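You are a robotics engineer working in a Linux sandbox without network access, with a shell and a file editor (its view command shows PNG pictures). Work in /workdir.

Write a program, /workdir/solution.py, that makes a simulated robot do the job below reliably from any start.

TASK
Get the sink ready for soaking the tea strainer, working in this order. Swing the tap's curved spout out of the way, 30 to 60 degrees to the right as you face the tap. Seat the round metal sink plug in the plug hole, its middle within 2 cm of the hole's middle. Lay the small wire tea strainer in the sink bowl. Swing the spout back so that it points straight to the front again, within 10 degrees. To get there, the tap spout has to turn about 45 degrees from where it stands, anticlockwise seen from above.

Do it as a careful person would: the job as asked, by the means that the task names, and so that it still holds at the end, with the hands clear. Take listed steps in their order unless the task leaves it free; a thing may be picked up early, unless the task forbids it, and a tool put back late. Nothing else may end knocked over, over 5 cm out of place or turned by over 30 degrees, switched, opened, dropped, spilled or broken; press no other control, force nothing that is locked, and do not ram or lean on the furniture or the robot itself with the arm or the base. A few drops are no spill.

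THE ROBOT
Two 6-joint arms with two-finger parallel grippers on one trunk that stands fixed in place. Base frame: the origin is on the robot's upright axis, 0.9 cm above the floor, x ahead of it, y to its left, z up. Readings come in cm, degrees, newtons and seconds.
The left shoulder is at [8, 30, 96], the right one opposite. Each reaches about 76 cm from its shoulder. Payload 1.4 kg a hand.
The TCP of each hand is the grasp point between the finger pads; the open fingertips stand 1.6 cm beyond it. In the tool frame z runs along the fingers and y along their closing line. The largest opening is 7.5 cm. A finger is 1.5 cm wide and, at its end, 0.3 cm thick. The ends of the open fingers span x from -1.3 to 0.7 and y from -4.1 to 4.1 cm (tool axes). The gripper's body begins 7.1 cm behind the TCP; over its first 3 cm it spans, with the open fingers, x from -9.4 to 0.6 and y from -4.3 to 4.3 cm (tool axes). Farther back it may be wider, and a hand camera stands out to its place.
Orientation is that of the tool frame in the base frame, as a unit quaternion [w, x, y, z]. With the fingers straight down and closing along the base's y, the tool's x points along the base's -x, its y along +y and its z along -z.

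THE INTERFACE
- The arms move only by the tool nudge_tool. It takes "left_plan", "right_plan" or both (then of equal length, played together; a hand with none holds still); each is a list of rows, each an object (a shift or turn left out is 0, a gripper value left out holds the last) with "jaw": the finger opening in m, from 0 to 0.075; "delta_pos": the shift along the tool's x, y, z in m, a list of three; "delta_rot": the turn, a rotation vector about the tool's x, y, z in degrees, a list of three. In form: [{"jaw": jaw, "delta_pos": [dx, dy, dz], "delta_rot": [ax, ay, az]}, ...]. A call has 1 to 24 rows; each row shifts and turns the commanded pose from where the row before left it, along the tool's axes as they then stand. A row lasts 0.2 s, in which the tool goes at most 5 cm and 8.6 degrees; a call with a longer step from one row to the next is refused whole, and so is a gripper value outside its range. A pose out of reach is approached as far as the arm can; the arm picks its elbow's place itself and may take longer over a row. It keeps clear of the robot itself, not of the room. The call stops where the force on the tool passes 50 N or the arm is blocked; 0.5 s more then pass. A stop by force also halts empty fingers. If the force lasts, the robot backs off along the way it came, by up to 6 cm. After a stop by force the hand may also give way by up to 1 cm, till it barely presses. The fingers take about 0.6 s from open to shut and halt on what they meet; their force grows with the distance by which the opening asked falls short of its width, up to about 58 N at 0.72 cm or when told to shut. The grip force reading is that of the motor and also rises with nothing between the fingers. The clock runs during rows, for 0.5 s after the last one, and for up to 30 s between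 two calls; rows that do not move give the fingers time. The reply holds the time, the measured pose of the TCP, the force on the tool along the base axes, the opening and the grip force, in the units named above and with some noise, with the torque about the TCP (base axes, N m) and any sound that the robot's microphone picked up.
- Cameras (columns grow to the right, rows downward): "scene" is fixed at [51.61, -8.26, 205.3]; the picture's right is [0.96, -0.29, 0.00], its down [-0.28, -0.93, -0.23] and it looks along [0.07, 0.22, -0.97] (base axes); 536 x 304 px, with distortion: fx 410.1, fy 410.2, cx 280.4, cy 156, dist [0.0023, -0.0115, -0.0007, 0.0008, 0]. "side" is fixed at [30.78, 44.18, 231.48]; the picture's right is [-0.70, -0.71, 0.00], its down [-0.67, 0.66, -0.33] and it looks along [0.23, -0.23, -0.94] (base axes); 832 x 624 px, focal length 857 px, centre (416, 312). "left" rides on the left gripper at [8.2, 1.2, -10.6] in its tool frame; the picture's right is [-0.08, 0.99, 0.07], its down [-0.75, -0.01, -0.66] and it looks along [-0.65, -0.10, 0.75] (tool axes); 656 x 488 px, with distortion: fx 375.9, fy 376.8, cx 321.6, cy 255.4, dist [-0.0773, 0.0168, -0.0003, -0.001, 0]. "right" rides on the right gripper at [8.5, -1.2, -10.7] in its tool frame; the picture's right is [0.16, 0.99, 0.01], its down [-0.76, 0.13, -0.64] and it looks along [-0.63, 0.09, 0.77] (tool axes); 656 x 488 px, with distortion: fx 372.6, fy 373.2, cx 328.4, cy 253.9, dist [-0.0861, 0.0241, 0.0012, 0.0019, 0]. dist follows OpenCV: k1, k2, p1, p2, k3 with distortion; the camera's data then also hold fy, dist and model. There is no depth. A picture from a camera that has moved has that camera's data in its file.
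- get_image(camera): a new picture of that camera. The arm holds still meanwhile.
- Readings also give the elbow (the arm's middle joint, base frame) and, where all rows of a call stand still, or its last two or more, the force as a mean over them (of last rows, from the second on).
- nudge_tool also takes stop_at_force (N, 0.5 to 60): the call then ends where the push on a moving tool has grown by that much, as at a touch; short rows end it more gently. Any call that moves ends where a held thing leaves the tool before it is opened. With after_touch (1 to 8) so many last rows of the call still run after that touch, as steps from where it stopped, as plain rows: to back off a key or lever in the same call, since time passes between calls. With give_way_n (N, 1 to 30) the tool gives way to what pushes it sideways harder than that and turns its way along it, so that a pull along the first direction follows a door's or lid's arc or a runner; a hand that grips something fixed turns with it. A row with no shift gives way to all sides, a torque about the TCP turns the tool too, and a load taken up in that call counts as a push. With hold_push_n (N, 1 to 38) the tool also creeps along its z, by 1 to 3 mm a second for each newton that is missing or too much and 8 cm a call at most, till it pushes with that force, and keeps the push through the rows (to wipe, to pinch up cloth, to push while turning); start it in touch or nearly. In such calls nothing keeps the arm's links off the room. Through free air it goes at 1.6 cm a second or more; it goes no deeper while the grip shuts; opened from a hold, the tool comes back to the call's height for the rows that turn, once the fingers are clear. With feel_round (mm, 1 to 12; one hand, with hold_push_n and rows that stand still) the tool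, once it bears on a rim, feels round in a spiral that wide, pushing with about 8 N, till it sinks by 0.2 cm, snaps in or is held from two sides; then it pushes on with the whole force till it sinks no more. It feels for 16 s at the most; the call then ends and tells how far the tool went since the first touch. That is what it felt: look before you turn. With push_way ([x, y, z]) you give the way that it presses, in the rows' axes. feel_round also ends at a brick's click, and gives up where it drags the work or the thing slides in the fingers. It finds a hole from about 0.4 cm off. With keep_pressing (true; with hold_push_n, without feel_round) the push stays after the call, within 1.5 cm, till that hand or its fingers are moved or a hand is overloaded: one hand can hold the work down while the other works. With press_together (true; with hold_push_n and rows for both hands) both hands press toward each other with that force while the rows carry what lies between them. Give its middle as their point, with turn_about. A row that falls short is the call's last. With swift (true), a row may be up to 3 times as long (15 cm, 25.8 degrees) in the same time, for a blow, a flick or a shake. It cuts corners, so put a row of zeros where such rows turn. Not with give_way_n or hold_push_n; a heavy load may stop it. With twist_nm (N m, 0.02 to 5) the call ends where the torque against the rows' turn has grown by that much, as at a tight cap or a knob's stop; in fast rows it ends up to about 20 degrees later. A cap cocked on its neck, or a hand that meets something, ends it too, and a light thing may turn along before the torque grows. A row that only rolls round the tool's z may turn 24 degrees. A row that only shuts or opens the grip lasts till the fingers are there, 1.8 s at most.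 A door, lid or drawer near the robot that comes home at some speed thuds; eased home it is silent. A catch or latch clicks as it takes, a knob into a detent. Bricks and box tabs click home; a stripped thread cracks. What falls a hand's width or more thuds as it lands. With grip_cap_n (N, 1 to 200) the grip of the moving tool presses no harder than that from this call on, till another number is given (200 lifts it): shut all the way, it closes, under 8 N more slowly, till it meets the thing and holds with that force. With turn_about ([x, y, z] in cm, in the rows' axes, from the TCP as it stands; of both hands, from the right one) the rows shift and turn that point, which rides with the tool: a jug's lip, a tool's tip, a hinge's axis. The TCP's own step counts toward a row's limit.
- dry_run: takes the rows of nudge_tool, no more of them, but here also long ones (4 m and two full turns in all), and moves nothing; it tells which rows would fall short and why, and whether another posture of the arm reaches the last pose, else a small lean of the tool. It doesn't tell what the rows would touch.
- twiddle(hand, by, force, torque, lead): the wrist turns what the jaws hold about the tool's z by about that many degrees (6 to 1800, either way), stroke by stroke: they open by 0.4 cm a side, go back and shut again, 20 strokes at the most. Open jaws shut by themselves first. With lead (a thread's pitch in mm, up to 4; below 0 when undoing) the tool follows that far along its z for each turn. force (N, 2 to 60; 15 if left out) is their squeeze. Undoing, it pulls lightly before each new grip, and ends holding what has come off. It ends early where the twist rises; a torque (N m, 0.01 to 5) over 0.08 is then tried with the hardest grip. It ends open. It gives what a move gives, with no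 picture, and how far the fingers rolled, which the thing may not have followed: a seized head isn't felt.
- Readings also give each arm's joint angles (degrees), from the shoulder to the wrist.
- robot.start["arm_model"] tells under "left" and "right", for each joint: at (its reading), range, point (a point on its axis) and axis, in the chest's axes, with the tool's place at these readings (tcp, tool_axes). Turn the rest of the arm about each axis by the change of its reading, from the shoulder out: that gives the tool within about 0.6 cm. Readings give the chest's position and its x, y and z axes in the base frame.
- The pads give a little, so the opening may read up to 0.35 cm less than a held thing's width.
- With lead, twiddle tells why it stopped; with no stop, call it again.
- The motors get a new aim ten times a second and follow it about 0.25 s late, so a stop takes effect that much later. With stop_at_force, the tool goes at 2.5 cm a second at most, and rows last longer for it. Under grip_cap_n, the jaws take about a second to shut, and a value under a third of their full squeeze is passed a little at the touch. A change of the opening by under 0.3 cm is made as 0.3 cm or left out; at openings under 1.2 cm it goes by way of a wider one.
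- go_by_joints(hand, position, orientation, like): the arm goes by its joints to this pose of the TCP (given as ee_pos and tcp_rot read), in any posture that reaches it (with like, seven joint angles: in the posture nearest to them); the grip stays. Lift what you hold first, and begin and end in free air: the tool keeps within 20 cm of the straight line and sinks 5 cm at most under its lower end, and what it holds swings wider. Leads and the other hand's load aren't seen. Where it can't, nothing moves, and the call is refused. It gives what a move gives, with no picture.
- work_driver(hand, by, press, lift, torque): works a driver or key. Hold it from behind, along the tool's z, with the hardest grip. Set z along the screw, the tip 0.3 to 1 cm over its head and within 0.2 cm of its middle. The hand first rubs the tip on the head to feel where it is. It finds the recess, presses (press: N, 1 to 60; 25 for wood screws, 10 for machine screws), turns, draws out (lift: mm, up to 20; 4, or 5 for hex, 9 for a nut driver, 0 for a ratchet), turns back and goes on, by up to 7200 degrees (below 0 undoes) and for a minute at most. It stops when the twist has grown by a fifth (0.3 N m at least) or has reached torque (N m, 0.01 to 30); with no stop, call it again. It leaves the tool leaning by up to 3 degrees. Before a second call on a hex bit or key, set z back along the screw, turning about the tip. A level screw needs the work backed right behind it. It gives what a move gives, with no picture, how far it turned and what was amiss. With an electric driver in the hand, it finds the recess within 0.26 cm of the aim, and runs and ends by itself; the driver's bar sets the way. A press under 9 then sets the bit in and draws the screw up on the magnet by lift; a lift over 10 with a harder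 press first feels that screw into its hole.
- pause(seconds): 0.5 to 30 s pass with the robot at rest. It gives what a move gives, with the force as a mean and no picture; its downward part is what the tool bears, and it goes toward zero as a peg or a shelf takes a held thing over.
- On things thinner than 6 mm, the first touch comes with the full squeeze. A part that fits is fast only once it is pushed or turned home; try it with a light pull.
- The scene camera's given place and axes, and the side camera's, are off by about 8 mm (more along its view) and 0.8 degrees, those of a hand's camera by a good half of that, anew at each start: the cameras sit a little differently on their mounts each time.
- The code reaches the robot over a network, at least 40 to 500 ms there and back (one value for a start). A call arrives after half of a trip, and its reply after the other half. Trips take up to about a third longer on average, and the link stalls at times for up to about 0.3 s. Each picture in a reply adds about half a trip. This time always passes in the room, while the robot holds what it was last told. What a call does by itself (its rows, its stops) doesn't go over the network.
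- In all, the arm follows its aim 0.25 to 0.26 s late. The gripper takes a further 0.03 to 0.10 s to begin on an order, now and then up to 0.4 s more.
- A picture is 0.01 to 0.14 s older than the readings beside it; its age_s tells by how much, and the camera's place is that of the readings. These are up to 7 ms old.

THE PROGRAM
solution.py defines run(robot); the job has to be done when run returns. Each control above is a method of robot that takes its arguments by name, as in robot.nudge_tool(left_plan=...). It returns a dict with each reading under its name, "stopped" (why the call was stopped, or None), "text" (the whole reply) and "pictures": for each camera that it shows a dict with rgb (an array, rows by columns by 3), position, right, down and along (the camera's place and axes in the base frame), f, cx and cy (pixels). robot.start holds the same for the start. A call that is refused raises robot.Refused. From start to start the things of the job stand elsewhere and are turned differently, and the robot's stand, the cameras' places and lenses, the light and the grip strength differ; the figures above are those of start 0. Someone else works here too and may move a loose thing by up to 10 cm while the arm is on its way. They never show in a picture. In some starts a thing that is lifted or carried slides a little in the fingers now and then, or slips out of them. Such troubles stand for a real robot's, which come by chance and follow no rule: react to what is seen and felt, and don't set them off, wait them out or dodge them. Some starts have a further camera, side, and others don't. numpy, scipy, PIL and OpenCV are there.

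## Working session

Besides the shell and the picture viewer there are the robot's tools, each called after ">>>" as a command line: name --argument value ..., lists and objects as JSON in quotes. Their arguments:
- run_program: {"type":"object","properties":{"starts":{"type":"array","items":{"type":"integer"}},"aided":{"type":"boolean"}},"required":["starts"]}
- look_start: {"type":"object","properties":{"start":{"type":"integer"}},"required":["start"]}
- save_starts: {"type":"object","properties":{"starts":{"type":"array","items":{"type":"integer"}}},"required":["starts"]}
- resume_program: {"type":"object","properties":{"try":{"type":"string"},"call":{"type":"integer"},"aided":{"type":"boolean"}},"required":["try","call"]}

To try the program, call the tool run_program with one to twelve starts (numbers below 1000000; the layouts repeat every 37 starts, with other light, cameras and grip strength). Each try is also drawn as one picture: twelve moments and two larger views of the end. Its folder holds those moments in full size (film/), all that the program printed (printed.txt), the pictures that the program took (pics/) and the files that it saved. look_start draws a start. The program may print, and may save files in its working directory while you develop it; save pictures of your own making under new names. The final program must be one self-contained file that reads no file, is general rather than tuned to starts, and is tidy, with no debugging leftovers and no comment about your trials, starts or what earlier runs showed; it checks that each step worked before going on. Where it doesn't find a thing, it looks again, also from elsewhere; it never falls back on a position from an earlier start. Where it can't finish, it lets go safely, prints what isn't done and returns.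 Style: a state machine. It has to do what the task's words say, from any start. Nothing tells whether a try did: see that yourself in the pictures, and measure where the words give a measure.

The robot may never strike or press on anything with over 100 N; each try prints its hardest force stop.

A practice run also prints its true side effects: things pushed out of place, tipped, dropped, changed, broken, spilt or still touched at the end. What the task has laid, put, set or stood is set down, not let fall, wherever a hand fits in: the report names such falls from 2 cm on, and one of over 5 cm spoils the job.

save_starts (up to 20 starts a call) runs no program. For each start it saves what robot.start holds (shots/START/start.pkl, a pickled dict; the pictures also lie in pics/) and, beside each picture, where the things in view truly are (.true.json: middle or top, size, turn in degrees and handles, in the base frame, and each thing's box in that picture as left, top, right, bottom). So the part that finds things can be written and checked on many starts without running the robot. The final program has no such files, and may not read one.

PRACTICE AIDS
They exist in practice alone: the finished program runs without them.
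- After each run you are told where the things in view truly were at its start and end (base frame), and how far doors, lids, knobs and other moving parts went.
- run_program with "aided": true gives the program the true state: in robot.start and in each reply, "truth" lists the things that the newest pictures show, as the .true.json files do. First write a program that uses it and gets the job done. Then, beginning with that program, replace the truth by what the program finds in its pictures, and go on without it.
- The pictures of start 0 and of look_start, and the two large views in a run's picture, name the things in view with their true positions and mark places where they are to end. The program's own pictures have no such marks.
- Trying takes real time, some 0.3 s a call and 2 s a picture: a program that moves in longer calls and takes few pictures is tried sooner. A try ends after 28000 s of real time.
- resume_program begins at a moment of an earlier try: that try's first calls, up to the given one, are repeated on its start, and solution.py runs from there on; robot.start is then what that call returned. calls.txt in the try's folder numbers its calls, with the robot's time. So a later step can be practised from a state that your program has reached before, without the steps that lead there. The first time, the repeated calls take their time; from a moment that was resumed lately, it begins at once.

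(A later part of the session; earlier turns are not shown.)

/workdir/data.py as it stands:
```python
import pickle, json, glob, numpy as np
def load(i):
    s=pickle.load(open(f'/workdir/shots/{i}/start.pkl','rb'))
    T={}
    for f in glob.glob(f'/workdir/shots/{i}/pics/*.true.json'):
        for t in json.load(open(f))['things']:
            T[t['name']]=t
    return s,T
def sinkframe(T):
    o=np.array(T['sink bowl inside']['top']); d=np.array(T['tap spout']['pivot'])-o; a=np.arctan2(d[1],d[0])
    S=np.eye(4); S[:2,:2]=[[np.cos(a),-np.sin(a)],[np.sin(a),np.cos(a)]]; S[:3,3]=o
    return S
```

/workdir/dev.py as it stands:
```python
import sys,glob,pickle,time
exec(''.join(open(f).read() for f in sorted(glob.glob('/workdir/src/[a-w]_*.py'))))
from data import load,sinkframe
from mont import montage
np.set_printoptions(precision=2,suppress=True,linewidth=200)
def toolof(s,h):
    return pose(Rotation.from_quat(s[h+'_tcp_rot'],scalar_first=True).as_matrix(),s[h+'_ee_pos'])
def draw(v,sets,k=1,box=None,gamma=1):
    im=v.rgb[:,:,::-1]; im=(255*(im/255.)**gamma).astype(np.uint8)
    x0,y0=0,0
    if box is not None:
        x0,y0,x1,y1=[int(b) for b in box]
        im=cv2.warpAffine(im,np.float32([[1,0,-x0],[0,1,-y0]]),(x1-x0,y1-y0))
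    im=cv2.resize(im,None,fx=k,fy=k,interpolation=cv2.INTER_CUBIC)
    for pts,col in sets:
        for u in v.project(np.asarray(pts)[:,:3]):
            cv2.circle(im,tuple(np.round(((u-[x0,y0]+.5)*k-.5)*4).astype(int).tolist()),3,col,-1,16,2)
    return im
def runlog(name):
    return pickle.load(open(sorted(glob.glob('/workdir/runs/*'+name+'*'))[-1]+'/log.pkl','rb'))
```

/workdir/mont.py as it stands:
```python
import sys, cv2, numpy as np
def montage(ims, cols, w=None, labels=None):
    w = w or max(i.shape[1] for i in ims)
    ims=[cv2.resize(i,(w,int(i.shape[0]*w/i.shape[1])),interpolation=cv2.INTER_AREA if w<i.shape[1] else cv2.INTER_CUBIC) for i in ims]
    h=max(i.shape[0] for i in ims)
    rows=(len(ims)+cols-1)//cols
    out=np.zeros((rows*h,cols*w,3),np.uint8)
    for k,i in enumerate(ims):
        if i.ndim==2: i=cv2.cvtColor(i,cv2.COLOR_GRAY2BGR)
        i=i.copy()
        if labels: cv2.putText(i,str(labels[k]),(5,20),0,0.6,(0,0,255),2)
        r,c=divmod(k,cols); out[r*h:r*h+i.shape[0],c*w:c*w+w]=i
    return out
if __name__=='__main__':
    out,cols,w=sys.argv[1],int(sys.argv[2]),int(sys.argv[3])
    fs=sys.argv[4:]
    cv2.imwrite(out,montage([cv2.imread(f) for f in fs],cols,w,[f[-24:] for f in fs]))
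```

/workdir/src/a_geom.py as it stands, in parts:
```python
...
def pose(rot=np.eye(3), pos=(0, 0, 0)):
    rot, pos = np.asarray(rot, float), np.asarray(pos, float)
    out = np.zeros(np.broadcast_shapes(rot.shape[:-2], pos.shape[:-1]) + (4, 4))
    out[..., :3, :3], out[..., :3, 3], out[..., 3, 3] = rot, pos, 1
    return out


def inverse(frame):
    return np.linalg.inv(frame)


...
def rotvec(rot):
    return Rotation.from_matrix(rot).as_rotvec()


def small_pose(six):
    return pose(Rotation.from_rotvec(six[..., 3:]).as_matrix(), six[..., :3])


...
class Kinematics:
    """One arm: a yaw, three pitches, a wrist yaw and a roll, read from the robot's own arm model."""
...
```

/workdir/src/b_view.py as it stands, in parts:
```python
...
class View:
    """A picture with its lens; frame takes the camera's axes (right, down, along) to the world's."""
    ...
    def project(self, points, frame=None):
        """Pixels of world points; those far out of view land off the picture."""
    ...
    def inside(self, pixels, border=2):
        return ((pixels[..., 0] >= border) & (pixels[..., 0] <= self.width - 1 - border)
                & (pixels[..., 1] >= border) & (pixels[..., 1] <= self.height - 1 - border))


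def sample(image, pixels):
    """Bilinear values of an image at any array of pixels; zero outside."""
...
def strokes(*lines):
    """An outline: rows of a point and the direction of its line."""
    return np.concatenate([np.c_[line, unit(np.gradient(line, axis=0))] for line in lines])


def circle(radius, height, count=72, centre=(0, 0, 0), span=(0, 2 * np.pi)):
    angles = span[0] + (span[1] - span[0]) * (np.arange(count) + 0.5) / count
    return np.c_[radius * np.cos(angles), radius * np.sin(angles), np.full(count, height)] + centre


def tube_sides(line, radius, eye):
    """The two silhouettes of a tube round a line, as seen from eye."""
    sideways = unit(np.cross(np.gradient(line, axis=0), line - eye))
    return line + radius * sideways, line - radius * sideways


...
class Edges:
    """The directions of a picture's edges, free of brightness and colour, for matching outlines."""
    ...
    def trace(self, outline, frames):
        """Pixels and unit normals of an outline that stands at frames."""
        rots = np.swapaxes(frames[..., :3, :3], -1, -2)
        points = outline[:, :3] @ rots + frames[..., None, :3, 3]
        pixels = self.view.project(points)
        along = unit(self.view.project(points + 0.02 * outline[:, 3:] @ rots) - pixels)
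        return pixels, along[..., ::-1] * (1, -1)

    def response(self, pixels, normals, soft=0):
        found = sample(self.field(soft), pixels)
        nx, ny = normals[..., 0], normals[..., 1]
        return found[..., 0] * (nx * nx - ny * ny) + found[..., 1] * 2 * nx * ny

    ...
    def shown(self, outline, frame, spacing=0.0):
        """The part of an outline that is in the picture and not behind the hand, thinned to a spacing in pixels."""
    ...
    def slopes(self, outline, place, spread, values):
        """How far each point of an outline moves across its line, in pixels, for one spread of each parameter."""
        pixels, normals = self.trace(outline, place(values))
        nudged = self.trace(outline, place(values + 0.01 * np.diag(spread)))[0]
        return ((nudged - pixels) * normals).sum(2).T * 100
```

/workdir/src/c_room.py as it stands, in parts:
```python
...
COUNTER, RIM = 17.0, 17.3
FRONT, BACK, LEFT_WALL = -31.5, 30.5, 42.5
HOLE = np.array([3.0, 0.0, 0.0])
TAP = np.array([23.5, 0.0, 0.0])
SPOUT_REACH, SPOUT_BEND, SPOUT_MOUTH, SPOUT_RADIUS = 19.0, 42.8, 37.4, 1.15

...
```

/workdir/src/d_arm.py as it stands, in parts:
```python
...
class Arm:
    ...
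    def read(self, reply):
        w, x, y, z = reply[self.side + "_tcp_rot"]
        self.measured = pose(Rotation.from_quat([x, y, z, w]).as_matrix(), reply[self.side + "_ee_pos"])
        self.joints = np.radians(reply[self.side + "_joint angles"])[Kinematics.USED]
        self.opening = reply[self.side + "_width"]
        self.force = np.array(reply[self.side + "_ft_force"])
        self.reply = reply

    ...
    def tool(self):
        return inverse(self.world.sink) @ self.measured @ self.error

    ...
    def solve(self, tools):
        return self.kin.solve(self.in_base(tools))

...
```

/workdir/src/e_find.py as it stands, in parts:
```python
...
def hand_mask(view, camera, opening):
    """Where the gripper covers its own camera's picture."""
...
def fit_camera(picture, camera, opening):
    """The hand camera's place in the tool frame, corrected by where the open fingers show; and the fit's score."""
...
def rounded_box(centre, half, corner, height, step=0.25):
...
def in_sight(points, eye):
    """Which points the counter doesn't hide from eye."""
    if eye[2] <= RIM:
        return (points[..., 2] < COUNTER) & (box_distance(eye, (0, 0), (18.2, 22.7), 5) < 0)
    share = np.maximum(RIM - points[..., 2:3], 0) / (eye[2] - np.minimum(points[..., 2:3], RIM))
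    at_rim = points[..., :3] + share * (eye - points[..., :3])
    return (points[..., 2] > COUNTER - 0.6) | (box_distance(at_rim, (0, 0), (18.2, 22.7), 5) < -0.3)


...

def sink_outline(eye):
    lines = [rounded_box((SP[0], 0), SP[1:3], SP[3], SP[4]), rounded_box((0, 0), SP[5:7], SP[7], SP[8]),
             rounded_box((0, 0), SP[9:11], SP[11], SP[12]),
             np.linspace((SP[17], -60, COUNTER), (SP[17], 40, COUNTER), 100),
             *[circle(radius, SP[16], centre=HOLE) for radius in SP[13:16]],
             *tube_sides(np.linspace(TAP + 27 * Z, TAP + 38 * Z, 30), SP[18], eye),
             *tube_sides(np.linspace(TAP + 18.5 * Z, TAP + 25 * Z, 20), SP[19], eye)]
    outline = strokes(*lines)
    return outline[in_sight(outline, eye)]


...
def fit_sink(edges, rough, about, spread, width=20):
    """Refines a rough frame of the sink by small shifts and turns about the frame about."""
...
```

```bash
cd /workdir && cat > prep.py <<'E'
from dev import *
import json
from multiprocessing import Pool
def one(d):
    cv2.setNumThreads(1)
    L=pickle.load(open(d+'/log.pkl','rb')); out=[]
    for h in ('left','right'):
        Lh=[(n,l) for n,l in enumerate(L) if l['cam']==h]
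        if not Lh: continue
        cs=np.array([inverse(l['tool'])@View(l['pic']).frame for n,l in Lh])
        c0=pose(Rotation.from_matrix(cs[:,:3,:3]).mean().as_matrix(),np.median(cs[:,:3,3],0))
        p=json.load(open(d+f'/pics/000_{h}.json')); p['rgb']=cv2.imread(d+f'/pics/000_{h}.png')[:,:,::-1]
        cam,sc=fit_camera(p,c0,7.5)
        for n,l in Lh:
            v=View(l['pic']); tool=inverse(l['S'])@v.frame@inverse(c0); v.frame=tool@cam
            e=Edges(v,hand_mask(v,cam,l['w']))
            F,s=fit_sink(e,np.eye(4),v.frame,[1.2]*3+[.05]*3)
            true=inverse(F)@tool
            out.append(dict(d=d,n=n,h=h,tag=l['tag'],cam=cam,c0=c0,tool=tool,true=true,s=s,q=l['q'],w=l['w'],S=l['S']))
            print(d[-3:],h[0],n,'%-9s %.2f'%(l['tag'],s),true[:3,3]-tool[:3,3],np.degrees(rotvec(tool[:3,:3].T@true[:3,:3])),np.linalg.norm((inverse(l['S'])@l['tool']-tool)[:3,3]).round(2),flush=True)
    return out
if __name__=='__main__':
    R=sum(Pool(2).map(one,sorted(glob.glob('runs/005*'))),[])
    pickle.dump(R,open('tmp/prep.pkl','wb'))
E
export OMP_NUM_THREADS=1 OPENBLAS_NUM_THREADS=1; time python prep.py | sort
```

```text
111 l 0 sink      0.87 [-0.06 -0.21 -0.53] [-0.67  2.12  2.53] 0.02
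111 l 1 spout     0.84 [ 0.19 -0.38 -0.7 ] [0.23 2.01 2.46] 0.01
111 l 2 floor     0.54 [ 0.44 -0.39 -0.47] [1.93 0.93 2.26] 0.02
111 l 3 plug      0.31 [-0.75 -0.2  -0.59] [2.08 0.55 2.44] 0.04
111 l 4 plugnear  0.64 [-0.33  0.34 -1.06] [1.4  2.23 3.63] 0.04
111 l 5 holenear  0.52 [-0.45  0.23 -0.74] [1.25 2.27 3.9 ] 0.02
111 r 6 counter   0.68 [ 0.51 -0.22 -0.08] [-0.81  1.59 -1.75] 0.04
111 r 7 str       0.53 [ 0.7  -0.58  0.1 ] [-1.44  1.95 -2.41] 0.01
111 r 8 strnear   0.50 [ 0.22 -0.32 -0.38] [-1.54  2.   -2.56] 0.01
112 l 0 sink      0.71 [ 0.21  0.24 -0.44] [ 0.24  4.24 -0.02] 0.04
112 l 1 spout     0.73 [-0.07 -0.79 -1.03] [ 1.28  2.97 -1.32] 0.03
112 l 2 floor     0.53 [ 0.91  0.21 -0.13] [-1.49  3.08 -2.06] 0.03
112 l 3 plug      0.40 [-0.31 -0.59  0.14] [-3.3   1.8  -3.79] 0.01
112 l 4 holenear  0.53 [-1.32  0.09 -1.04] [2.76 4.01 0.88] 0.03
112 r 5 counter   0.81 [-0.34 -0.07  0.15] [-0.6  -1.71  1.94] 0.04
112 r 6 str       0.72 [0.13 0.06 0.05] [-1.47 -1.32  1.89] 0.01
112 r 7 strnear   0.52 [-1.4   0.02  0.02] [-0.9  -0.76  2.7 ] 0.0
113 l 0 sink      0.70 [-0.05  0.2   0.68] [ 1.53 -2.19  3.43] 0.05
113 l 1 spout     0.69 [-0.46 -0.07  0.75] [ 0.68 -2.35  2.23] 0.03
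113 l 2 floor     0.45 [-0.49 -1.11  1.43] [-1.86  0.73  2.71] 0.03
113 l 3 plug      0.48 [-0.46 -0.54  1.11] [-3.68 -1.24  3.61] 0.02
113 l 4 plugnear  0.46 [-0.38 -0.56  0.64] [-0.34 -2.26  4.35] 0.02
113 l 5 holenear  0.49 [ 0.25 -0.55  0.19] [-0.24 -2.4   4.7 ] 0.03
113 r 6 counter   0.70 [ 0.05 -0.23  0.33] [ 0.53  1.71 -1.7 ] 0.04
113 r 7 str       0.65 [ 0.08  0.42 -0.51] [ 2.76 -0.48 -1.67] 0.04
113 r 8 strnear   0.51 [ 0.69  0.77 -0.4 ] [ 1.6   0.12 -1.82] 0.02
114 r 0 sink      0.72 [ 0.27 -0.45  0.73] [-0.48 -1.09  1.54] 0.01
114 r 1 spout     0.61 [ 0.43 -0.22  0.34] [-1.29 -0.74  1.72] 0.02
114 r 2 floor     0.45 [ 0.4  -0.18  0.33] [ 0.23 -1.05  1.7 ] 0.02
114 r 3 plug      0.45 [-0.1  -0.29  0.64] [ 0.15 -0.26  2.11] 0.01
114 r 4 holenear  0.49 [-0.21 -0.07  0.19] [-0.08 -1.23  1.85] 0.03
114 r 5 counter   0.69 [-0.71 -2.75  1.5 ] [-1.62  2.49  1.14] 0.04
114 r 6 str       0.70 [-1.92 -1.92  2.75] [0.07 0.7  1.22] 0.04
114 r 7 strnear   0.67 [-0.49 -1.4   0.78] [-0.74 -0.1   1.14] 0.03
115 l 0 sink      0.83 [ 0.61 -0.14 -0.46] [-2.93  1.31  2.21] 0.03
115 l 1 spout     0.83 [ 0.56  0.03 -0.37] [-2.86  0.92  2.37] 0.02
115 l 2 floor     0.44 [ 0.43  0.55 -0.56] [-2.19 -1.16  3.78] 0.04
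115 l 3 plug      0.63 [-0.4  -0.54 -0.67] [-2.62 -1.33  2.28] 0.01
115 l 4 plugnear  0.55 [-0.28 -0.98 -0.64] [-1.49  1.28  2.83] 0.01
115 l 5 holenear  0.47 [-0.18 -0.49 -0.56] [-1.43  1.32  4.03] 0.03
115 r 6 counter   0.42 [ 0.41 -0.77 -0.7 ] [ 0.96  2.88 -3.94] 0.02
115 r 7 str       0.55 [-2.35 -0.46  0.97] [ 2.05  4.07 -5.31] 0.06
115 r 8 strnear   0.33 [ 1.01  0.22 -1.86] [ 0.82  4.1  -1.52] 0.02
116 l 0 sink      0.64 [0.29 1.14 0.74] [ 0.51 -2.54  1.43] 0.04
116 l 1 spout     0.68 [-0.02  1.27  0.81] [-0.35 -2.47  1.56] 0.03
116 l 2 floor     0.49 [0.72 1.36 0.16] [-1.04 -1.93  2.63] 0.03
116 l 3 plug      0.39 [-0.23  1.37 -0.01] [-1.39 -1.17  3.47] 0.0
116 l 4 plugnear  0.46 [-0.4   0.97 -0.06] [-0.87 -2.31  2.06] 0.04
116 l 5 holenear  0.46 [-0.11  0.69 -0.23] [-0.52 -2.55  2.12] 0.05
116 l 6 counter   0.81 [-1.25  2.03  3.42] [-0.41 -2.11  2.39] 0.03
116 l 7 str       0.79 [-1.89  1.68  3.66] [-0.06 -1.77  2.34] 0.03
116 l 8 strnear   0.65 [-0.76  0.02  2.67] [-0.05 -0.3   2.15] 0.01
118 l 0 sink      0.86 [ 0.27 -1.2  -0.94] [ 2.66  3.2  -3.19] 0.03
118 l 1 spout     0.72 [ 0.08 -1.03 -1.21] [ 1.09  3.38 -3.55] 0.0
118 l 2 floor     0.50 [ 0.81 -1.67 -0.4 ] [ 2.33  3.34 -4.09] 0.03
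118 l 3 plug      0.30 [-0.92 -0.96 -0.24] [ 0.05  3.19 -4.68] 0.03
118 l 4 plugnear  0.42 [-1.45 -0.63 -0.8 ] [ 3.28  3.34 -1.07] 0.06
118 l 5 holenear  0.37 [-1.33 -1.05 -0.77] [ 2.89  3.18 -1.4 ] 0.01
118 l 6 counter   0.86 [-2.37  1.61  0.9 ] [ 5.67  1.77 -2.85] 0.04
118 l 7 str       0.39 [-0.17 -0.03 -1.68] [ 2.45  3.76 -2.18] 0.03
118 l 8 strnear   0.26 [ 0.15  0.3  -0.61] [ 3.3  -0.99 -6.48] 0.01
120 l 0 sink      0.81 [ 0.33 -0.66 -0.77] [ 0.91  3.16 -0.24] 0.02
120 l 1 spout     0.84 [ 0.52 -0.08 -1.16] [1.61 3.24 0.23] 0.03
120 l 2 floor     0.37 [ 0.58  0.82 -0.45] [ 5.03 -0.75  2.35] 0.02
120 l 3 plug      0.33 [-1.2  -0.16 -1.53] [ 0.09 -1.62  1.78] 0.01
120 l 4 plugnear  0.50 [-1.51 -1.49 -2.43] [2.54 4.76 1.9 ] 0.02
120 l 5 holenear  0.45 [-1.28 -0.33 -1.54] [2.61 4.32 2.46] 0.02
120 r 6 counter   0.91 [-0.18  0.04 -0.2 ] [-0.1   1.22  4.12] 0.02
120 r 7 str       0.62 [ 0.68  0.11 -0.15] [0.66 1.33 3.77] 0.02
120 r 8 strnear   0.60 [ 0.73  0.01 -0.23] [0.26 1.68 3.51] 0.02
126 l 0 sink      0.62 [ 0.34 -0.09 -0.21] [-1.22  0.71  1.43] 0.02
126 l 1 spout     0.77 [ 0.25 -0.31 -0.29] [-0.9   0.94  1.58] 0.03
126 l 2 floor     0.41 [-0.39  0.21  0.56] [-0.73  1.41  1.42] 0.03
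126 l 3 plug      0.44 [-0.85 -0.36  0.35] [-0.82 -0.54  1.46] 0.02
126 l 4 plugnear  0.53 [-0.65  0.32  0.98] [0.6  0.4  1.44] 0.03
126 l 5 holenear  0.52 [-0.18  0.01 -0.4 ] [-0.19  0.79  2.41] 0.05
126 r 6 counter   0.41 [ 1.09 -0.05 -0.62] [-0.56  0.58 -0.91] 0.0
126 r 7 str       0.48 [ 0.94  0.09 -0.21] [ 0.22  1.41 -1.92] 0.03
126 r 8 strnear   0.44 [ 1.    0.19 -0.37] [ 0.25  1.46 -2.29] 0.0
132 l 0 sink      0.71 [ 0.32  0.02 -0.07] [-0.21  1.03 -4.22] 0.01
132 l 1 spout     0.77 [-0.1  -0.15 -0.25] [-0.68  0.65 -4.84] 0.02
132 l 2 floor     0.33 [-0.17 -0.09 -0.17] [-0.13  0.65 -4.83] 0.01
132 l 3 plug      0.30 [-0.74  0.51 -2.54] [-4.06 -2.95 -1.73] 0.01
132 l 4 plugnear  0.42 [-0.26  0.13 -0.42] [ 0.65  0.59 -3.21] 0.02
132 l 5 holenear  0.39 [-0.19  0.08 -0.5 ] [ 0.6   0.64 -3.31] 0.03
132 r 6 counter   0.59 [ 0.95 -0.21 -0.22] [-0.08  2.62 -1.67] 0.02
132 r 7 str       0.70 [ 0.64 -0.17 -0.27] [-0.67  2.2  -1.46] 0.03
132 r 8 strnear   0.58 [ 1.24 -0.45  0.38] [-0.95  3.65 -2.52] 0.05
134 l 0 sink      0.77 [0.31 0.36 0.08] [ 0.61 -1.06 -0.82] 0.03
134 l 1 spout     0.77 [0.36 0.64 0.12] [ 0.62 -0.97 -0.89] 0.03
134 l 2 floor     0.42 [0.24 0.43 0.04] [ 1.03 -0.83 -0.24] 0.02
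134 l 3 plug      0.43 [-0.43  0.28  0.39] [ 0.32 -1.37 -0.22] 0.02
134 l 4 plugnear  0.43 [-0.21 -0.02 -0.42] [ 1.03 -1.6  -0.25] 0.01
134 l 5 holenear  0.38 [-0.21  0.1  -0.37] [ 1.15 -1.52 -0.13] 0.03
134 l 6 counter   0.81 [-0.44  1.3   0.75] [ 0.39 -1.21 -0.47] 0.0
134 l 7 str       0.34 [0.12 0.01 0.34] [-0.51 -0.89 -0.32] 0.02
134 l 8 strnear   0.26 [ 0.   -0.    0.03] [-0.04 -0.05  0.08] 0.11
146 l 0 sink      0.69 [-0.08 -0.53 -0.12] [ 0.03  0.93 -1.72] 0.04
146 l 1 spout     0.71 [-0.32 -0.27 -0.45] [-0.16  0.61 -1.59] 0.03
146 l 2 floor     0.48 [ 0.22 -0.84 -0.25] [ 0.47  0.88 -1.58] 0.01
146 l 3 plug      0.47 [-0.47 -0.6   0.12] [-0.46  0.49 -1.13] 0.02
146 l 4 plugnear  0.56 [-0.43  0.37 -0.15] [ 0.51 -0.13 -1.25] 0.02
146 l 5 holenear  0.52 [-0.27 -0.23 -0.39] [ 0.16  0.68 -1.37] 0.03
146 l 6 counter   0.90 [-1.93  1.54  1.64] [ 2.54  0.81 -1.28] 0.02
146 l 7 str       0.55 [ 0.22  0.87 -0.52] [ 0.1   1.08 -0.73] 0.02
146 l 8 strnear   0.59 [-1.83  0.09  0.46] [-0.15  2.74 -2.23] 0.01
real	0m16.338s
user	0m31.276s
sys	0m0.411s
```

```bash
cd /workdir && ls tmp && cat > bundle.py <<'E'
from dev import *
R=pickle.load(open('tmp/prep.pkl','rb'))
logs={}
P=dict(ofront=-22.5,oback=28.5,oy=27,orad=2,oz=17.1, ix=18.2,iy=22.7,ir=5,iz=17, fx=17.6,fy=22.1,fr=4.5,fz=.3, d1=4.5,d2=3.05,d3=2.1,z1=.1,z2=.1,z3=.1, back=30.5, tr=1.1, br=2.1,ic=0.,fc=0.,hx=3.)
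names=list(P); p0=np.array([P[n] for n in names],float)
def rb(x0,x1,hy,r,z):
    out=[]
    cs=[(x1-r,hy-r),(x0+r,hy-r),(x0+r,-hy+r),(x1-r,-hy+r)]
    for k,c in enumerate(cs):
        out.append(circle(r,z,10,(*c,0),(k*np.pi/2,(k+1)*np.pi/2)))
        a=(k+1)*np.pi/2; o=r*np.array([np.cos(a),np.sin(a)])
        out.append(np.c_[np.linspace(np.add(c,o),np.add(cs[(k+1)%4],o),50),np.full(50,z)])
    return np.concatenate(out)
def model(p,eye):
    g=dict(zip(names,p)); H=np.array([g['hx'],0,0])
    return strokes(rb(g['ofront'],g['oback'],g['oy'],g['orad'],g['oz']),rb(g['ic']-g['ix'],g['ic']+g['ix'],g['iy'],g['ir'],g['iz']),rb(g['fc']-g['fx'],g['fc']+g['fx'],g['fy'],g['fr'],g['fz']),
      np.linspace((g['back'],-60,17),(g['back'],40,17),100),circle(g['d1'],g['z1'],48,H),circle(g['d2'],g['z2'],40,H),circle(g['d3'],g['z3'],30,H),
      *tube_sides(np.linspace(TAP+27*Z,TAP+38*Z,30),g['tr'],eye),*tube_sides(np.linspace(TAP+18.5*Z,TAP+25*Z,20),g['br'],eye))
items=[]
for r in R:
    if r['s']<0.36: continue
    if r['d'] not in logs: logs={r['d']:pickle.load(open(r['d']+'/log.pkl','rb'))}
    v=View(logs[r['d']][r['n']]['pic']); v.frame=r['true']@r['cam']
    e=Edges(v,hand_mask(v,r['cam'],r['w'])); e.speckle=None; items.append((r,v,e))
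p=p0.copy(); sp=np.array([1.]*3+[.05]*3); ps=np.full(len(p),.5); ps[names.index('hx')]=.001
for reach in (5,4,4,3,3,3,2,2,2,2,1.5,1.5,1.5,1.2,1.2,1.2,1.2):
    N=np.diag(1/ps**2); b=-(p-p0)/ps**2; keepers=[]; tot=[]
    for r,v,e in items:
        eye=v.frame[:3,3]; o=model(p,eye); px=v.project(o[:,:3]); k=in_sight(o,eye)&v.inside(px)&(sample(e.open,px)>.5)
        o=o[k]; px,nm=e.trace(o,np.eye(4)); tot.append(e.response(px,nm).mean())
        off=np.arange(-2.5*reach,2.5*reach+.01,.5)
        pr=e.response(px[:,None]+off[:,None]*nm[:,None],nm[:,None]); pr=np.minimum(pr,ndimage.uniform_filter1d(pr,5,axis=0))
        pull=np.maximum(pr,0)**3*np.exp(-.5*(off/reach)**2); miss=pull@off/(pull.sum(1)+1e-9); w=pull.sum(1)/(pull.sum(1)+.25)/reach**2
        A=e.slopes(o,lambda six:v.frame@small_pose(six)@inverse(v.frame),np.ones(6)*.01,np.zeros(6))*100
        B=np.stack([((v.project(model(p+.01*np.eye(len(p))[j],eye)[k,:3])-px)*nm).sum(1)*100 for j in range(len(p))],1)
        AA=np.linalg.inv(A.T*w@A+np.diag(1/sp**2)); AB=A.T*w@B; Am=A.T*w@miss
        N+=B.T*w@B-AB.T@AA@AB; b+=B.T*w@miss-AB.T@AA@Am; keepers.append((AA,AB,Am))
    dp=np.linalg.solve(N,b); p+=1.3*dp
    for (r,v,e),(AA,AB,Am) in zip(items,keepers):
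        six=1.3*AA@(Am-AB@dp); v.frame=v.frame@inverse(small_pose(six)); r['true']=v.frame@inverse(r['cam'])
    print(reach,'%.3f'%np.mean(tot),flush=True)
print({n:round(x,2) for n,x in zip(names,p.tolist())})
for (r,v,e),t in zip(items,tot): r['s2']=t
pickle.dump(R,open('tmp/prep2.pkl','wb'))
E
export OMP_NUM_THREADS=1 OPENBLAS_NUM_THREADS=1; time python bundle.py
```

```text
m.png
m2.png
prep.pkl
sinkfits.pkl
5 0.487
4 0.392
4 0.428
3 0.426
3 0.459
3 0.465
2 0.470
2 nan
2 nan
2 nan
1.5 nan
1.5 nan
1.5 nan
1.2 nan
1.2 nan
1.2 nan
1.2 nan
{'ofront': -22.94, 'oback': 30.89, 'oy': 27.57, 'orad': 2.69, 'oz': 17.13, 'ix': 18.83, 'iy': 23.4, 'ir': 4.93, 'iz': 17.02, 'fx': 17.31, 'fy': 21.85, 'fr': 4.21, 'fz': 0.36, 'd1': 4.62, 'd2': 3.1, 'd3': 2.06, 'z1': -0.16, 'z2': -0.12, 'z3': 0.07, 'back': 31.31, 'tr': 0.92, 'br': 1.74, 'ic': -0.1, 'fc': -0.1, 'hx': 3.0}/workdir/bundle.py:30: RuntimeWarning: Mean of empty slice.
  o=o[k]; px,nm=e.trace(o,np.eye(4)); tot.append(e.response(px,nm).mean())
numpy/_core/_methods.py:144: RuntimeWarning: invalid value encountered in scalar divide
  ret = ret.dtype.type(ret / rcount)

real	0m42.818s
user	0m42.179s
sys	0m0.524s
```

```bash
cd /workdir && cat >> dev.py <<'E'
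_logs={}
def getv(r,key='true'):
    global _logs
    if r['d'] not in _logs: _logs={r['d']:pickle.load(open(r['d']+'/log.pkl','rb'))}
    l=_logs[r['d']][r['n']]; v=View(l['pic']); v.frame=r[key]@r['cam']; return v,l
def ortho(v,x0,x1,y0,y1,z,k=10):
    xs=np.arange(x1,x0,-1/k); ys=np.arange(y1,y0,-1/k)
    P=np.stack(np.broadcast_arrays(xs[:,None],ys[None],z),-1)
    return cv2.remap(v.rgb[:,:,::-1].copy(),np.float32(v.project(P)),None,cv2.INTER_CUBIC)
E
cat > t4.py <<'E'
from dev import *
R=pickle.load(open('tmp/prep.pkl','rb')); ims=[]
for d,t in (('111','sink'),('120','floor'),('113','floor'),('126','str')):
    r=[r for r in R if r['d'].endswith(d) and r['tag']==t][0]; v,l=getv(r)
    e=Edges(v,hand_mask(v,r['cam'],r['w']))
    ims.append(draw(v,[(e.shown(sink_outline(v.frame[:3,3]),np.eye(4),14),(0,0,255))],1.5,(0,0,656,380),0.7))
cv2.imwrite('tmp/m.png',montage(ims,2))
E
python t4.py
```

```text
(no output)
```

View /workdir/tmp/m.png

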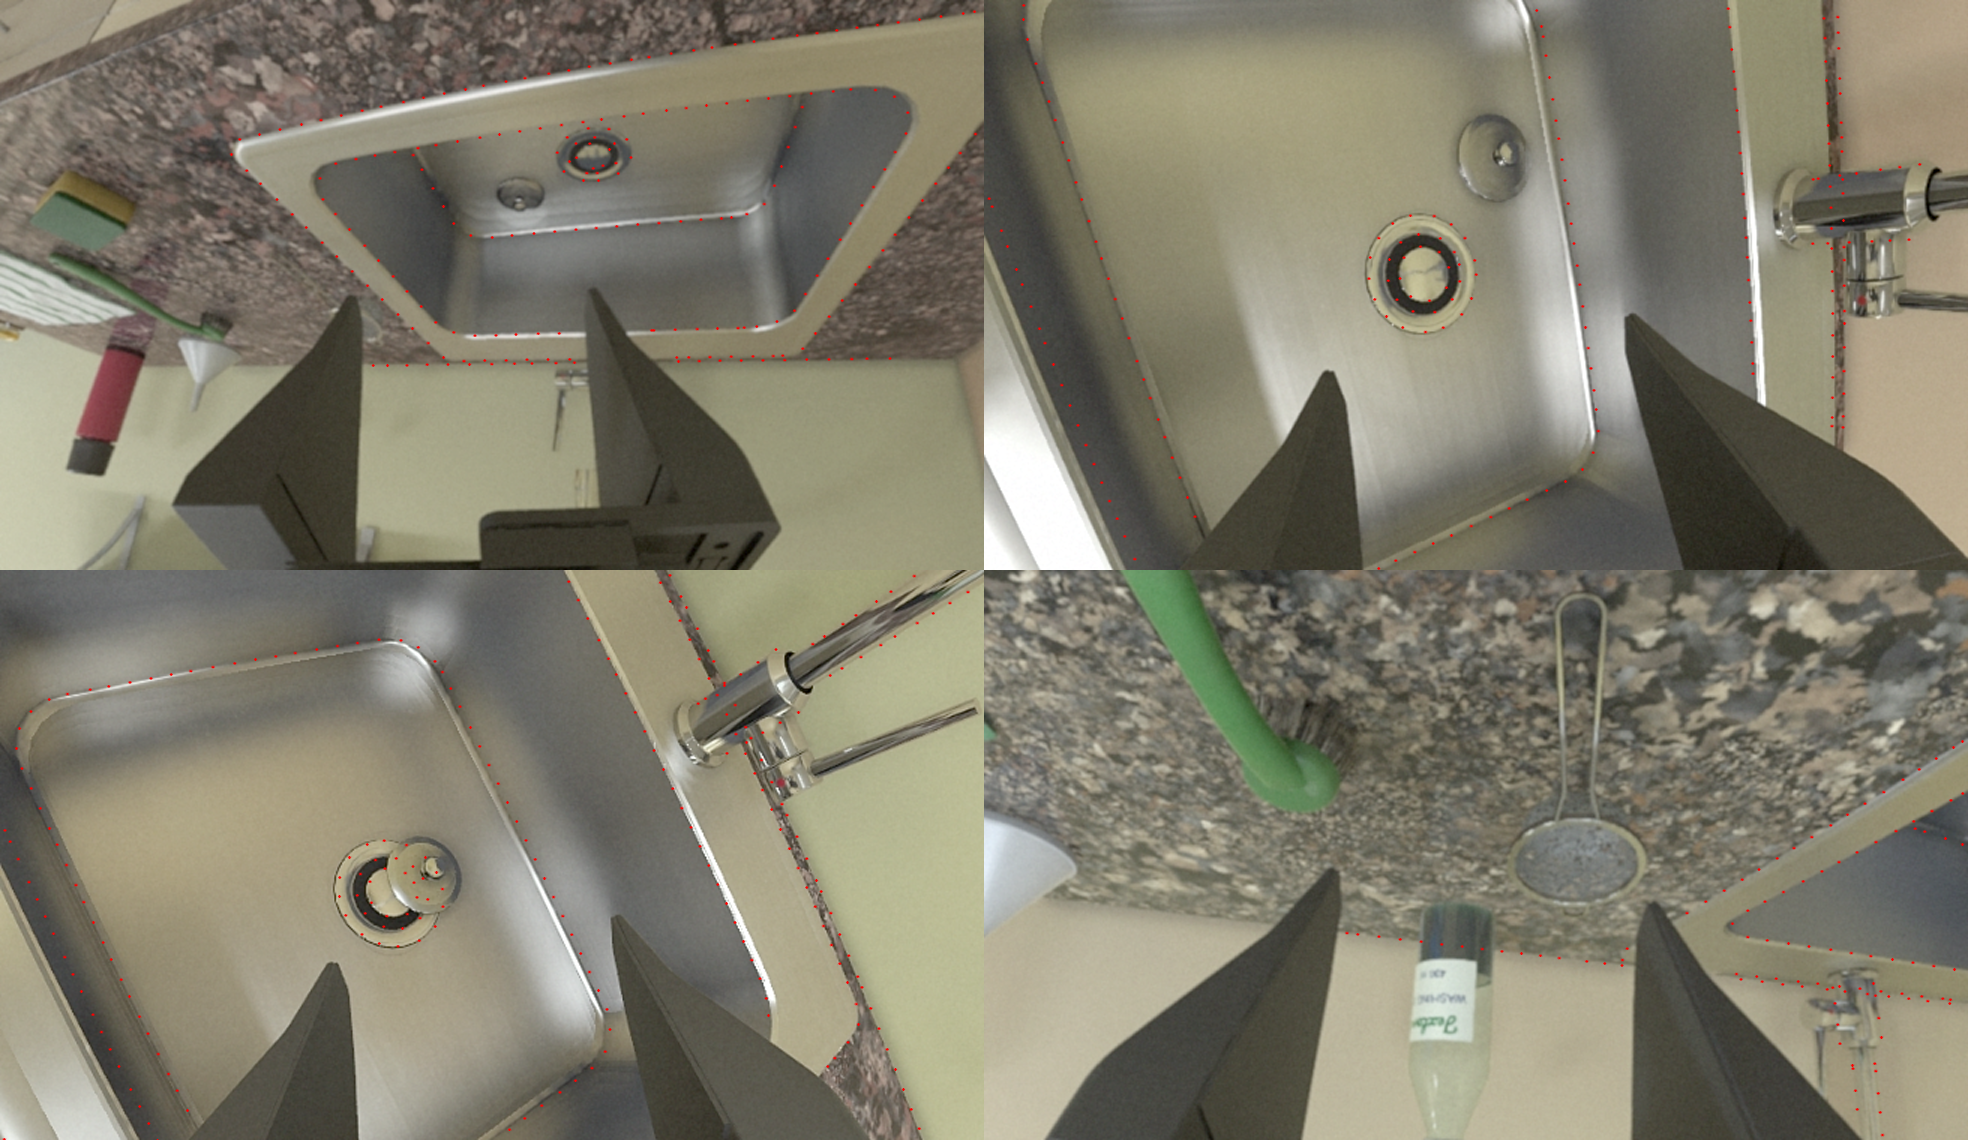

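```bash
cd /workdir && python - <<'E'
import re
s=open('src/e_find.py').read()
s=re.sub(r'SP = np.array\(.*\)','SP = np.array([3.0, 25.5, 27.0, 2.5, 17.1, 18.5, 23.0, 4.9, 17.0, 17.0, 21.5, 4.2, 0.5, 4.55, 3.05, 2.05, 0.1, 30.5, 0.95, 1.8])',s)
open('src/e_find.py','w').write(s)
s=open('bundle.py').read()
s=s.replace('orad=2,','orad=2.5,').replace('ix=18.2,iy=22.7,ir=5','ix=18.5,iy=23,ir=4.9').replace('fx=17.6,fy=22.1,fr=4.5,fz=.3','fx=17,fy=21.5,fr=4.2,fz=.5').replace('tr=1.1, br=2.1','tr=.95, br=1.8')
s=s.replace("ps[names.index('hx')]=.001","ps[[names.index(n) for n in ('hx','ofront','oback','oy','oz')]]=.0001").replace('(5,4,4,3,3,3,2,2,2,2,1.5,1.5,1.5,1.2,1.2,1.2,1.2)','(2,2,2,1.5,1.5,1.5,1.5,1.5,1.2,1.2,1.2,1.2,1.2,1.2,1,1,1,1)')
open('bundle.py','w').write(s)
E
export OMP_NUM_THREADS=1 OPENBLAS_NUM_THREADS=1; python prep.py >/dev/null; python bundle.py | tail -3
```

```text
1 0.571
1 0.572
{'ofront': -22.5, 'oback': 28.5, 'oy': 27.0, 'orad': 2.36, 'oz': 17.1, 'ix': 18.43, 'iy': 22.97, 'ir': 4.81, 'iz': 16.92, 'fx': 16.98, 'fy': 21.57, 'fr': 4.14, 'fz': 0.46, 'd1': 4.56, 'd2': 3.05, 'd3': 2.03, 'z1': -0.04, 'z2': 0.01, 'z3': 0.2, 'back': 30.33, 'tr': 0.94, 'br': 1.79, 'ic': -0.11, 'fc': -0.01, 'hx': 3.0}
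```

```bash
cd /workdir && python - <<'E'
import re
s=open('src/e_find.py').read()
a=s.index('SP = np.array'); b=s.index('    outline = strokes(*lines)')
s=s[:a]+'''def sink_outline(eye):
    lines = [rounded_box((3, 0), (25.5, 27), 2.4, 17.1), rounded_box((0, 0), (18.45, 22.97), 4.85, 16.92),
             rounded_box((0, 0), (17, 21.55), 4.15, 0.46), np.linspace((BACK, -60, COUNTER), (BACK, 40, COUNTER), 100),
             circle(4.56, 0, centre=HOLE), circle(3.05, 0, centre=HOLE), circle(2.03, 0.2, centre=HOLE),
             *tube_sides(np.linspace(TAP + 27 * Z, TAP + 40 * Z, 30), SPOUT_RADIUS, eye),
             *tube_sides(np.linspace(TAP + 18.5 * Z, TAP + 25 * Z, 20), 1.8, eye)]
'''+s[b:]
s=s.replace('(18.2, 22.7), 5','(18.45, 22.97), 4.85')
open('src/e_find.py','w').write(s)
s=open('src/c_room.py').read().replace('-31.5, 30.5, 42.5','-31.5, 30.4, 42.5').replace('37.4, 1.15','37.4, 1.0')
open('src/c_room.py','w').write(s)
E
export OMP_NUM_THREADS=1 OPENBLAS_NUM_THREADS=1; python prep.py >/dev/null
cat > t5.py <<'E'
from dev import *
R=pickle.load(open('tmp/prep.pkl','rb')); s,T=load(0)
np.set_printoptions(precision=1)
for r in R:
    if r['tag'] in('counter','str','strnear') and r['h']=='left' : continue
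    K=Kinematics(s['arm_model'][r['h']],np.array(s['chest position']))
    q0=K.solve(r['S']@r['tool'])[0][0]; q1=K.solve(r['S']@r['true'])[0][0]
    E=inverse(r['tool'])@r['true']
    if r['d'][-3:] in ('111','113','118','120','132','134'):print(r['d'][-3:],r['h'][0],'%-8s %.2f'%(r['tag'],r['s']),E[:3,3],np.degrees(rotvec(E[:3,:3])),np.degrees(q1-q0),np.degrees(q0).astype(int))
E
python t5.py
```

```text
111 l sink     1.05 [0.4 0.1 0.3] [-0.4  2.1  2.6] [ 0.5  1.1 -0.5  1.6  0.5 -2.4] [ 12 -11  85  75  83   5]
111 l spout    0.85 [ 0.7 -0.3  0.2] [0.2 1.9 2.5] [ 2.3  0.2  0.5  1.   1.4 -1.1] [ -5 -29  92  71  78   0]
111 l floor    0.61 [ 0.1 -0.3  0.2] [1.8 1.1 2.3] [ 0.3  1.5 -2.   2.6 -0.6 -2.6] [ -6  30  65  68  75 -39]
111 l plug     0.43 [ 0.5 -0.2  0.5] [ 2.8 -0.   2.6] [-0.6  2.5 -4.1  4.3 -1.2 -3.4] [ 16  51  60  41  86 -70]
111 l plugnear 0.59 [1.1 0.2 0.4] [0.6 2.2 3.3] [-0.1  2.1 -2.9  3.  -0.6 -3.4] [14 72 41 17 89  0]
111 l holenear 0.52 [0.8 0.1 0.4] [0.5 2.3 2.8] [-0.1  2.2 -3.4  3.5 -0.5 -2.9] [ 6 71 39 41 89  0]
111 r counter  0.67 [ 0.4 -0.2 -0.2] [-0.4  1.1 -1.2] [-0.4  0.1 -0.3  1.4 -0.7 -1.7] [ 0 21 58 71 78  6]
111 r str      0.70 [ 0.3 -0.4  0.1] [-0.9  1.4 -1.9] [-0.5  1.9 -3.3  2.9 -0.8 -2.4] [ 22  37  44  59  86 -11]
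111 r strnear  0.42 [-0.1 -0.   1.7] [-1.   1.4 -2.2] [ -0.2  11.5 -20.5  10.4  -1.1  -2.3] [20 51 40 39 89  0]
113 l sink     1.01 [-0.1  0.  -0.7] [ 1.4 -2.3  3.7] [ 0.8 -2.4  2.  -2.2  0.6 -3.6] [ 11   6  75  69 103  37]
113 l spout    0.73 [-0.3  0.3 -1.2] [ 0.6 -2.2  2.2] [ 1.4 -2.7  2.3 -1.7  1.3 -2.9] [ 26   7  77  53 130  24]
113 l floor    0.64 [-0.2  0.5 -1.3] [-2.6  0.3  2.7] [ 1.3 -2.8  3.9 -3.4  1.2 -3.4] [ 24  36  65  48 129 -85]
113 l plug     0.53 [-0.6  0.3 -1. ] [-2.7  0.7  3.1] [ 1.4 -3.1  5.8 -4.9  1.7 -2.9] [ 17  63  51  41 113 -77]
113 l plugnear 0.52 [-0.2 -0.6 -0.7] [ 0.1 -2.5  4.6] [ 0.9 -4.5  9.4 -7.3  0.5 -4.1] [ 3 72 40 15 90  0]
113 l holenear 0.57 [-0.2 -0.6 -0. ] [-0.3 -2.4  4.7] [ 1.  -4.3  9.5 -7.6  0.8 -4. ] [ 3 74 28 35 90  0]
113 r counter  0.65 [-0.1  0.3 -0.4] [ 1.1  2.  -1.4] [ 1.4 -0.9  0.6  0.3  3.1 -0.4] [  3  11  70  58  75 -55]
113 r str      0.70 [ 0.  -0.1  0.5] [ 2.7 -0.3 -1.6] [ 1.2 -0.2  0.4 -0.7  3.5 -0.6] [11 28 54 56 56  9]
113 r strnear  0.45 [-0.7  0.1  1.8] [ 0.7 -0.1 -2.4] [  0.5  12.4 -22.1   9.7   1.1  -2.1] [17 52 35 43 89  0]
118 l sink     1.02 [ 0.6 -1.3  0.6] [ 2.5  3.1 -3.3] [ 0.9  1.7 -0.5  2.1 -1.7  3.8] [-45 -12  83  73  87  -7]
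118 l spout    0.83 [ 0.9 -0.7  0.7] [ 1.2  3.6 -3.5] [ 0.1  1.8 -0.8  2.2 -1.8  3.5] [-38  -7  78  62  88   9]
118 l floor    0.62 [ 0.3 -1.3  0.5] [ 2.   3.  -4.3] [ 0.7  3.9 -6.   5.  -1.9  3.9] [-47  41  44  81  69   0]
118 l plug     0.44 [ 1.1 -0.3  0.4] [ 0.3  3.5 -4.8] [ 0.2  3.4 -5.6  5.6 -1.7  3.3] [-40  65  33  53  61  23]
118 l plugnear 0.50 [ 1.5 -0.9  0.3] [ 2.6  3.7 -1.7] [ 0.   2.6 -4.1  5.1 -2.7  1.7] [-30  73  30  52  89   0]
118 l holenear 0.47 [ 1.4 -1.2  0.3] [ 2.5  3.6 -2. ] [ 0.4  2.8 -4.4  5.1 -2.4  2.2] [-34  73  28  56  89   0]
120 l sink     0.96 [ 0.5 -0.3  0.5] [ 1.1  3.2 -0.1] [ 0.5  1.9 -1.1  2.3 -0.9 -0.4] [-3 -7 68 82 72  1]
120 l spout    0.95 [ 0.7 -0.1  0.7] [1.6 3.3 0.3] [-0.4  2.4 -1.7  2.9 -1.5 -1.2] [-1 -4 67 70 82 -6]
120 l floor    0.59 [ 0.3 -0.3  1.3] [ 3.7 -0.7  2.6] [-1.5  3.  -3.7  3.8 -2.3 -2.4] [ 20  31  64  57 117 -72]
120 l plug     0.44 [ 0.  -1.2  1. ] [ 4.2 -0.8  3.1] [-0.4  2.8 -4.1  4.8 -2.7 -2.2] [ 11  62  45  36 111 -65]
120 l plugnear 0.48 [ 3.  -1.4  0.3] [1.7 3.9 1.5] [ 1.  -2.8  9.  -2.3 -1.  -0.9] [-1 83 18 25 90  0]
120 l holenear 0.60 [ 1.9 -0.4  0.6] [2.5 4.3 2.3] [-0.1  3.4 -4.8  5.7 -2.4 -2.5] [ 4 73 33 41 89  0]
120 r counter  0.89 [ 0.2  0.3 -0.1] [-0.   1.2  4.1] [ 0.1  0.5 -1.   1.1  1.1  4.1] [  0  11  58  68  76 -58]
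120 r str      0.60 [0.2 0.3 0.4] [1.2 0.6 4.3] [0.5 0.5 0.1 0.2 1.3 4.6] [ 7 24 59 66 81  7]
120 r strnear  0.45 [-0.6  0.2  1.4] [0.7 1.1 3.7] [  0.2  13.8 -25.1  12.4   0.7   3.8] [16 47 38 57 89  0]
132 l sink     0.86 [ 0.3 -0.3 -0.2] [-0.6  0.8 -4.5] [ 0.1  0.3 -0.9  1.5  0.4  4.4] [-2  4 69 81 75 15]
132 l spout    0.86 [ 0.3 -0.  -0.1] [-0.6  0.8 -4.8] [-0.4  0.2 -0.4  1.2  0.2  4.2] [ 1  0 68 70 74  6]
132 l floor    0.39 [ 0.3 -0.1  0. ] [ 0.1  0.8 -4.8] [-0.4  0.6 -0.7  1.   0.1  4.2] [  3  37  71  49  74 -26]
132 l plug     0.43 [ 0.7 -0.4  0.1] [ 1.2  0.7 -4.4] [-0.7  1.  -1.7  2.1 -0.1  3.7] [ 19  50  61  40  86 -70]
132 l plugnear 0.43 [0.5 0.1 0.3] [ 0.6  0.7 -3.3] [-0.5 -0.   0.9 -0.2 -0.8  2.8] [17 68 39 43 89  0]
132 l holenear 0.42 [ 0.5 -0.   0.2] [ 0.3  0.8 -3.6] [-0.4  0.2  0.3  0.3 -0.5  3.3] [15 68 41 38 89  0]
132 r counter  0.58 [-0.4  0.3  0.9] [ 0.4  2.1 -1.4] [ 0.7  3.6 -2.9  1.5  0.5 -0.9] [-3 -6 93 60 88  9]
132 r str      0.85 [ 0.3 -0.2  0.1] [-0.3  2.1 -1.1] [-0.1  1.8 -2.6  2.8  0.1 -1.2] [ 13  15  61  74  88 -11]
132 r strnear  0.69 [-0.1 -0.   0.5] [-0.3  2.2 -1.7] [ 0.1  5.5 -9.4  6.1 -0.2 -1.7] [12 43 43 68 89  0]
134 l sink     0.90 [ 0.   0.5 -0.3] [ 0.8 -1.1 -0.7] [-2.4 -1.4  0.6 -0.8 -2.1 -1.4] [-25 -21  86  79 100   7]
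134 l spout    0.86 [ 0.1  0.6 -0.3] [ 0.5 -1.  -0.9] [-3.6 -0.9  0.3 -0.5 -3.4 -1.5] [-37 -28  91  67  97  -7]
134 l floor    0.58 [0.  0.3 0. ] [ 1.  -0.9 -0.3] [-0.8 -1.6  2.3 -1.9 -1.  -0.6] [-26  30  65  72  99  10]
134 l plug     0.46 [0.2 0.2 0.2] [ 0.3 -1.4 -0.5] [-0.6 -2.   3.8 -3.1 -0.9 -0.2] [-26  51  52  69  93 -22]
134 l plugnear 0.48 [0.2 0.  0.4] [ 1.1 -1.1 -0.1] [-0.4 -3.7  8.3 -5.7 -1.2 -0.2] [-42  71  30  66  90   0]
134 l holenear 0.47 [0.2 0.1 0.3] [ 1.1 -0.9 -0.3] [-0.5 -4.6 10.  -6.3 -1.2 -0.2] [-39  74  23  65  90   0]
```

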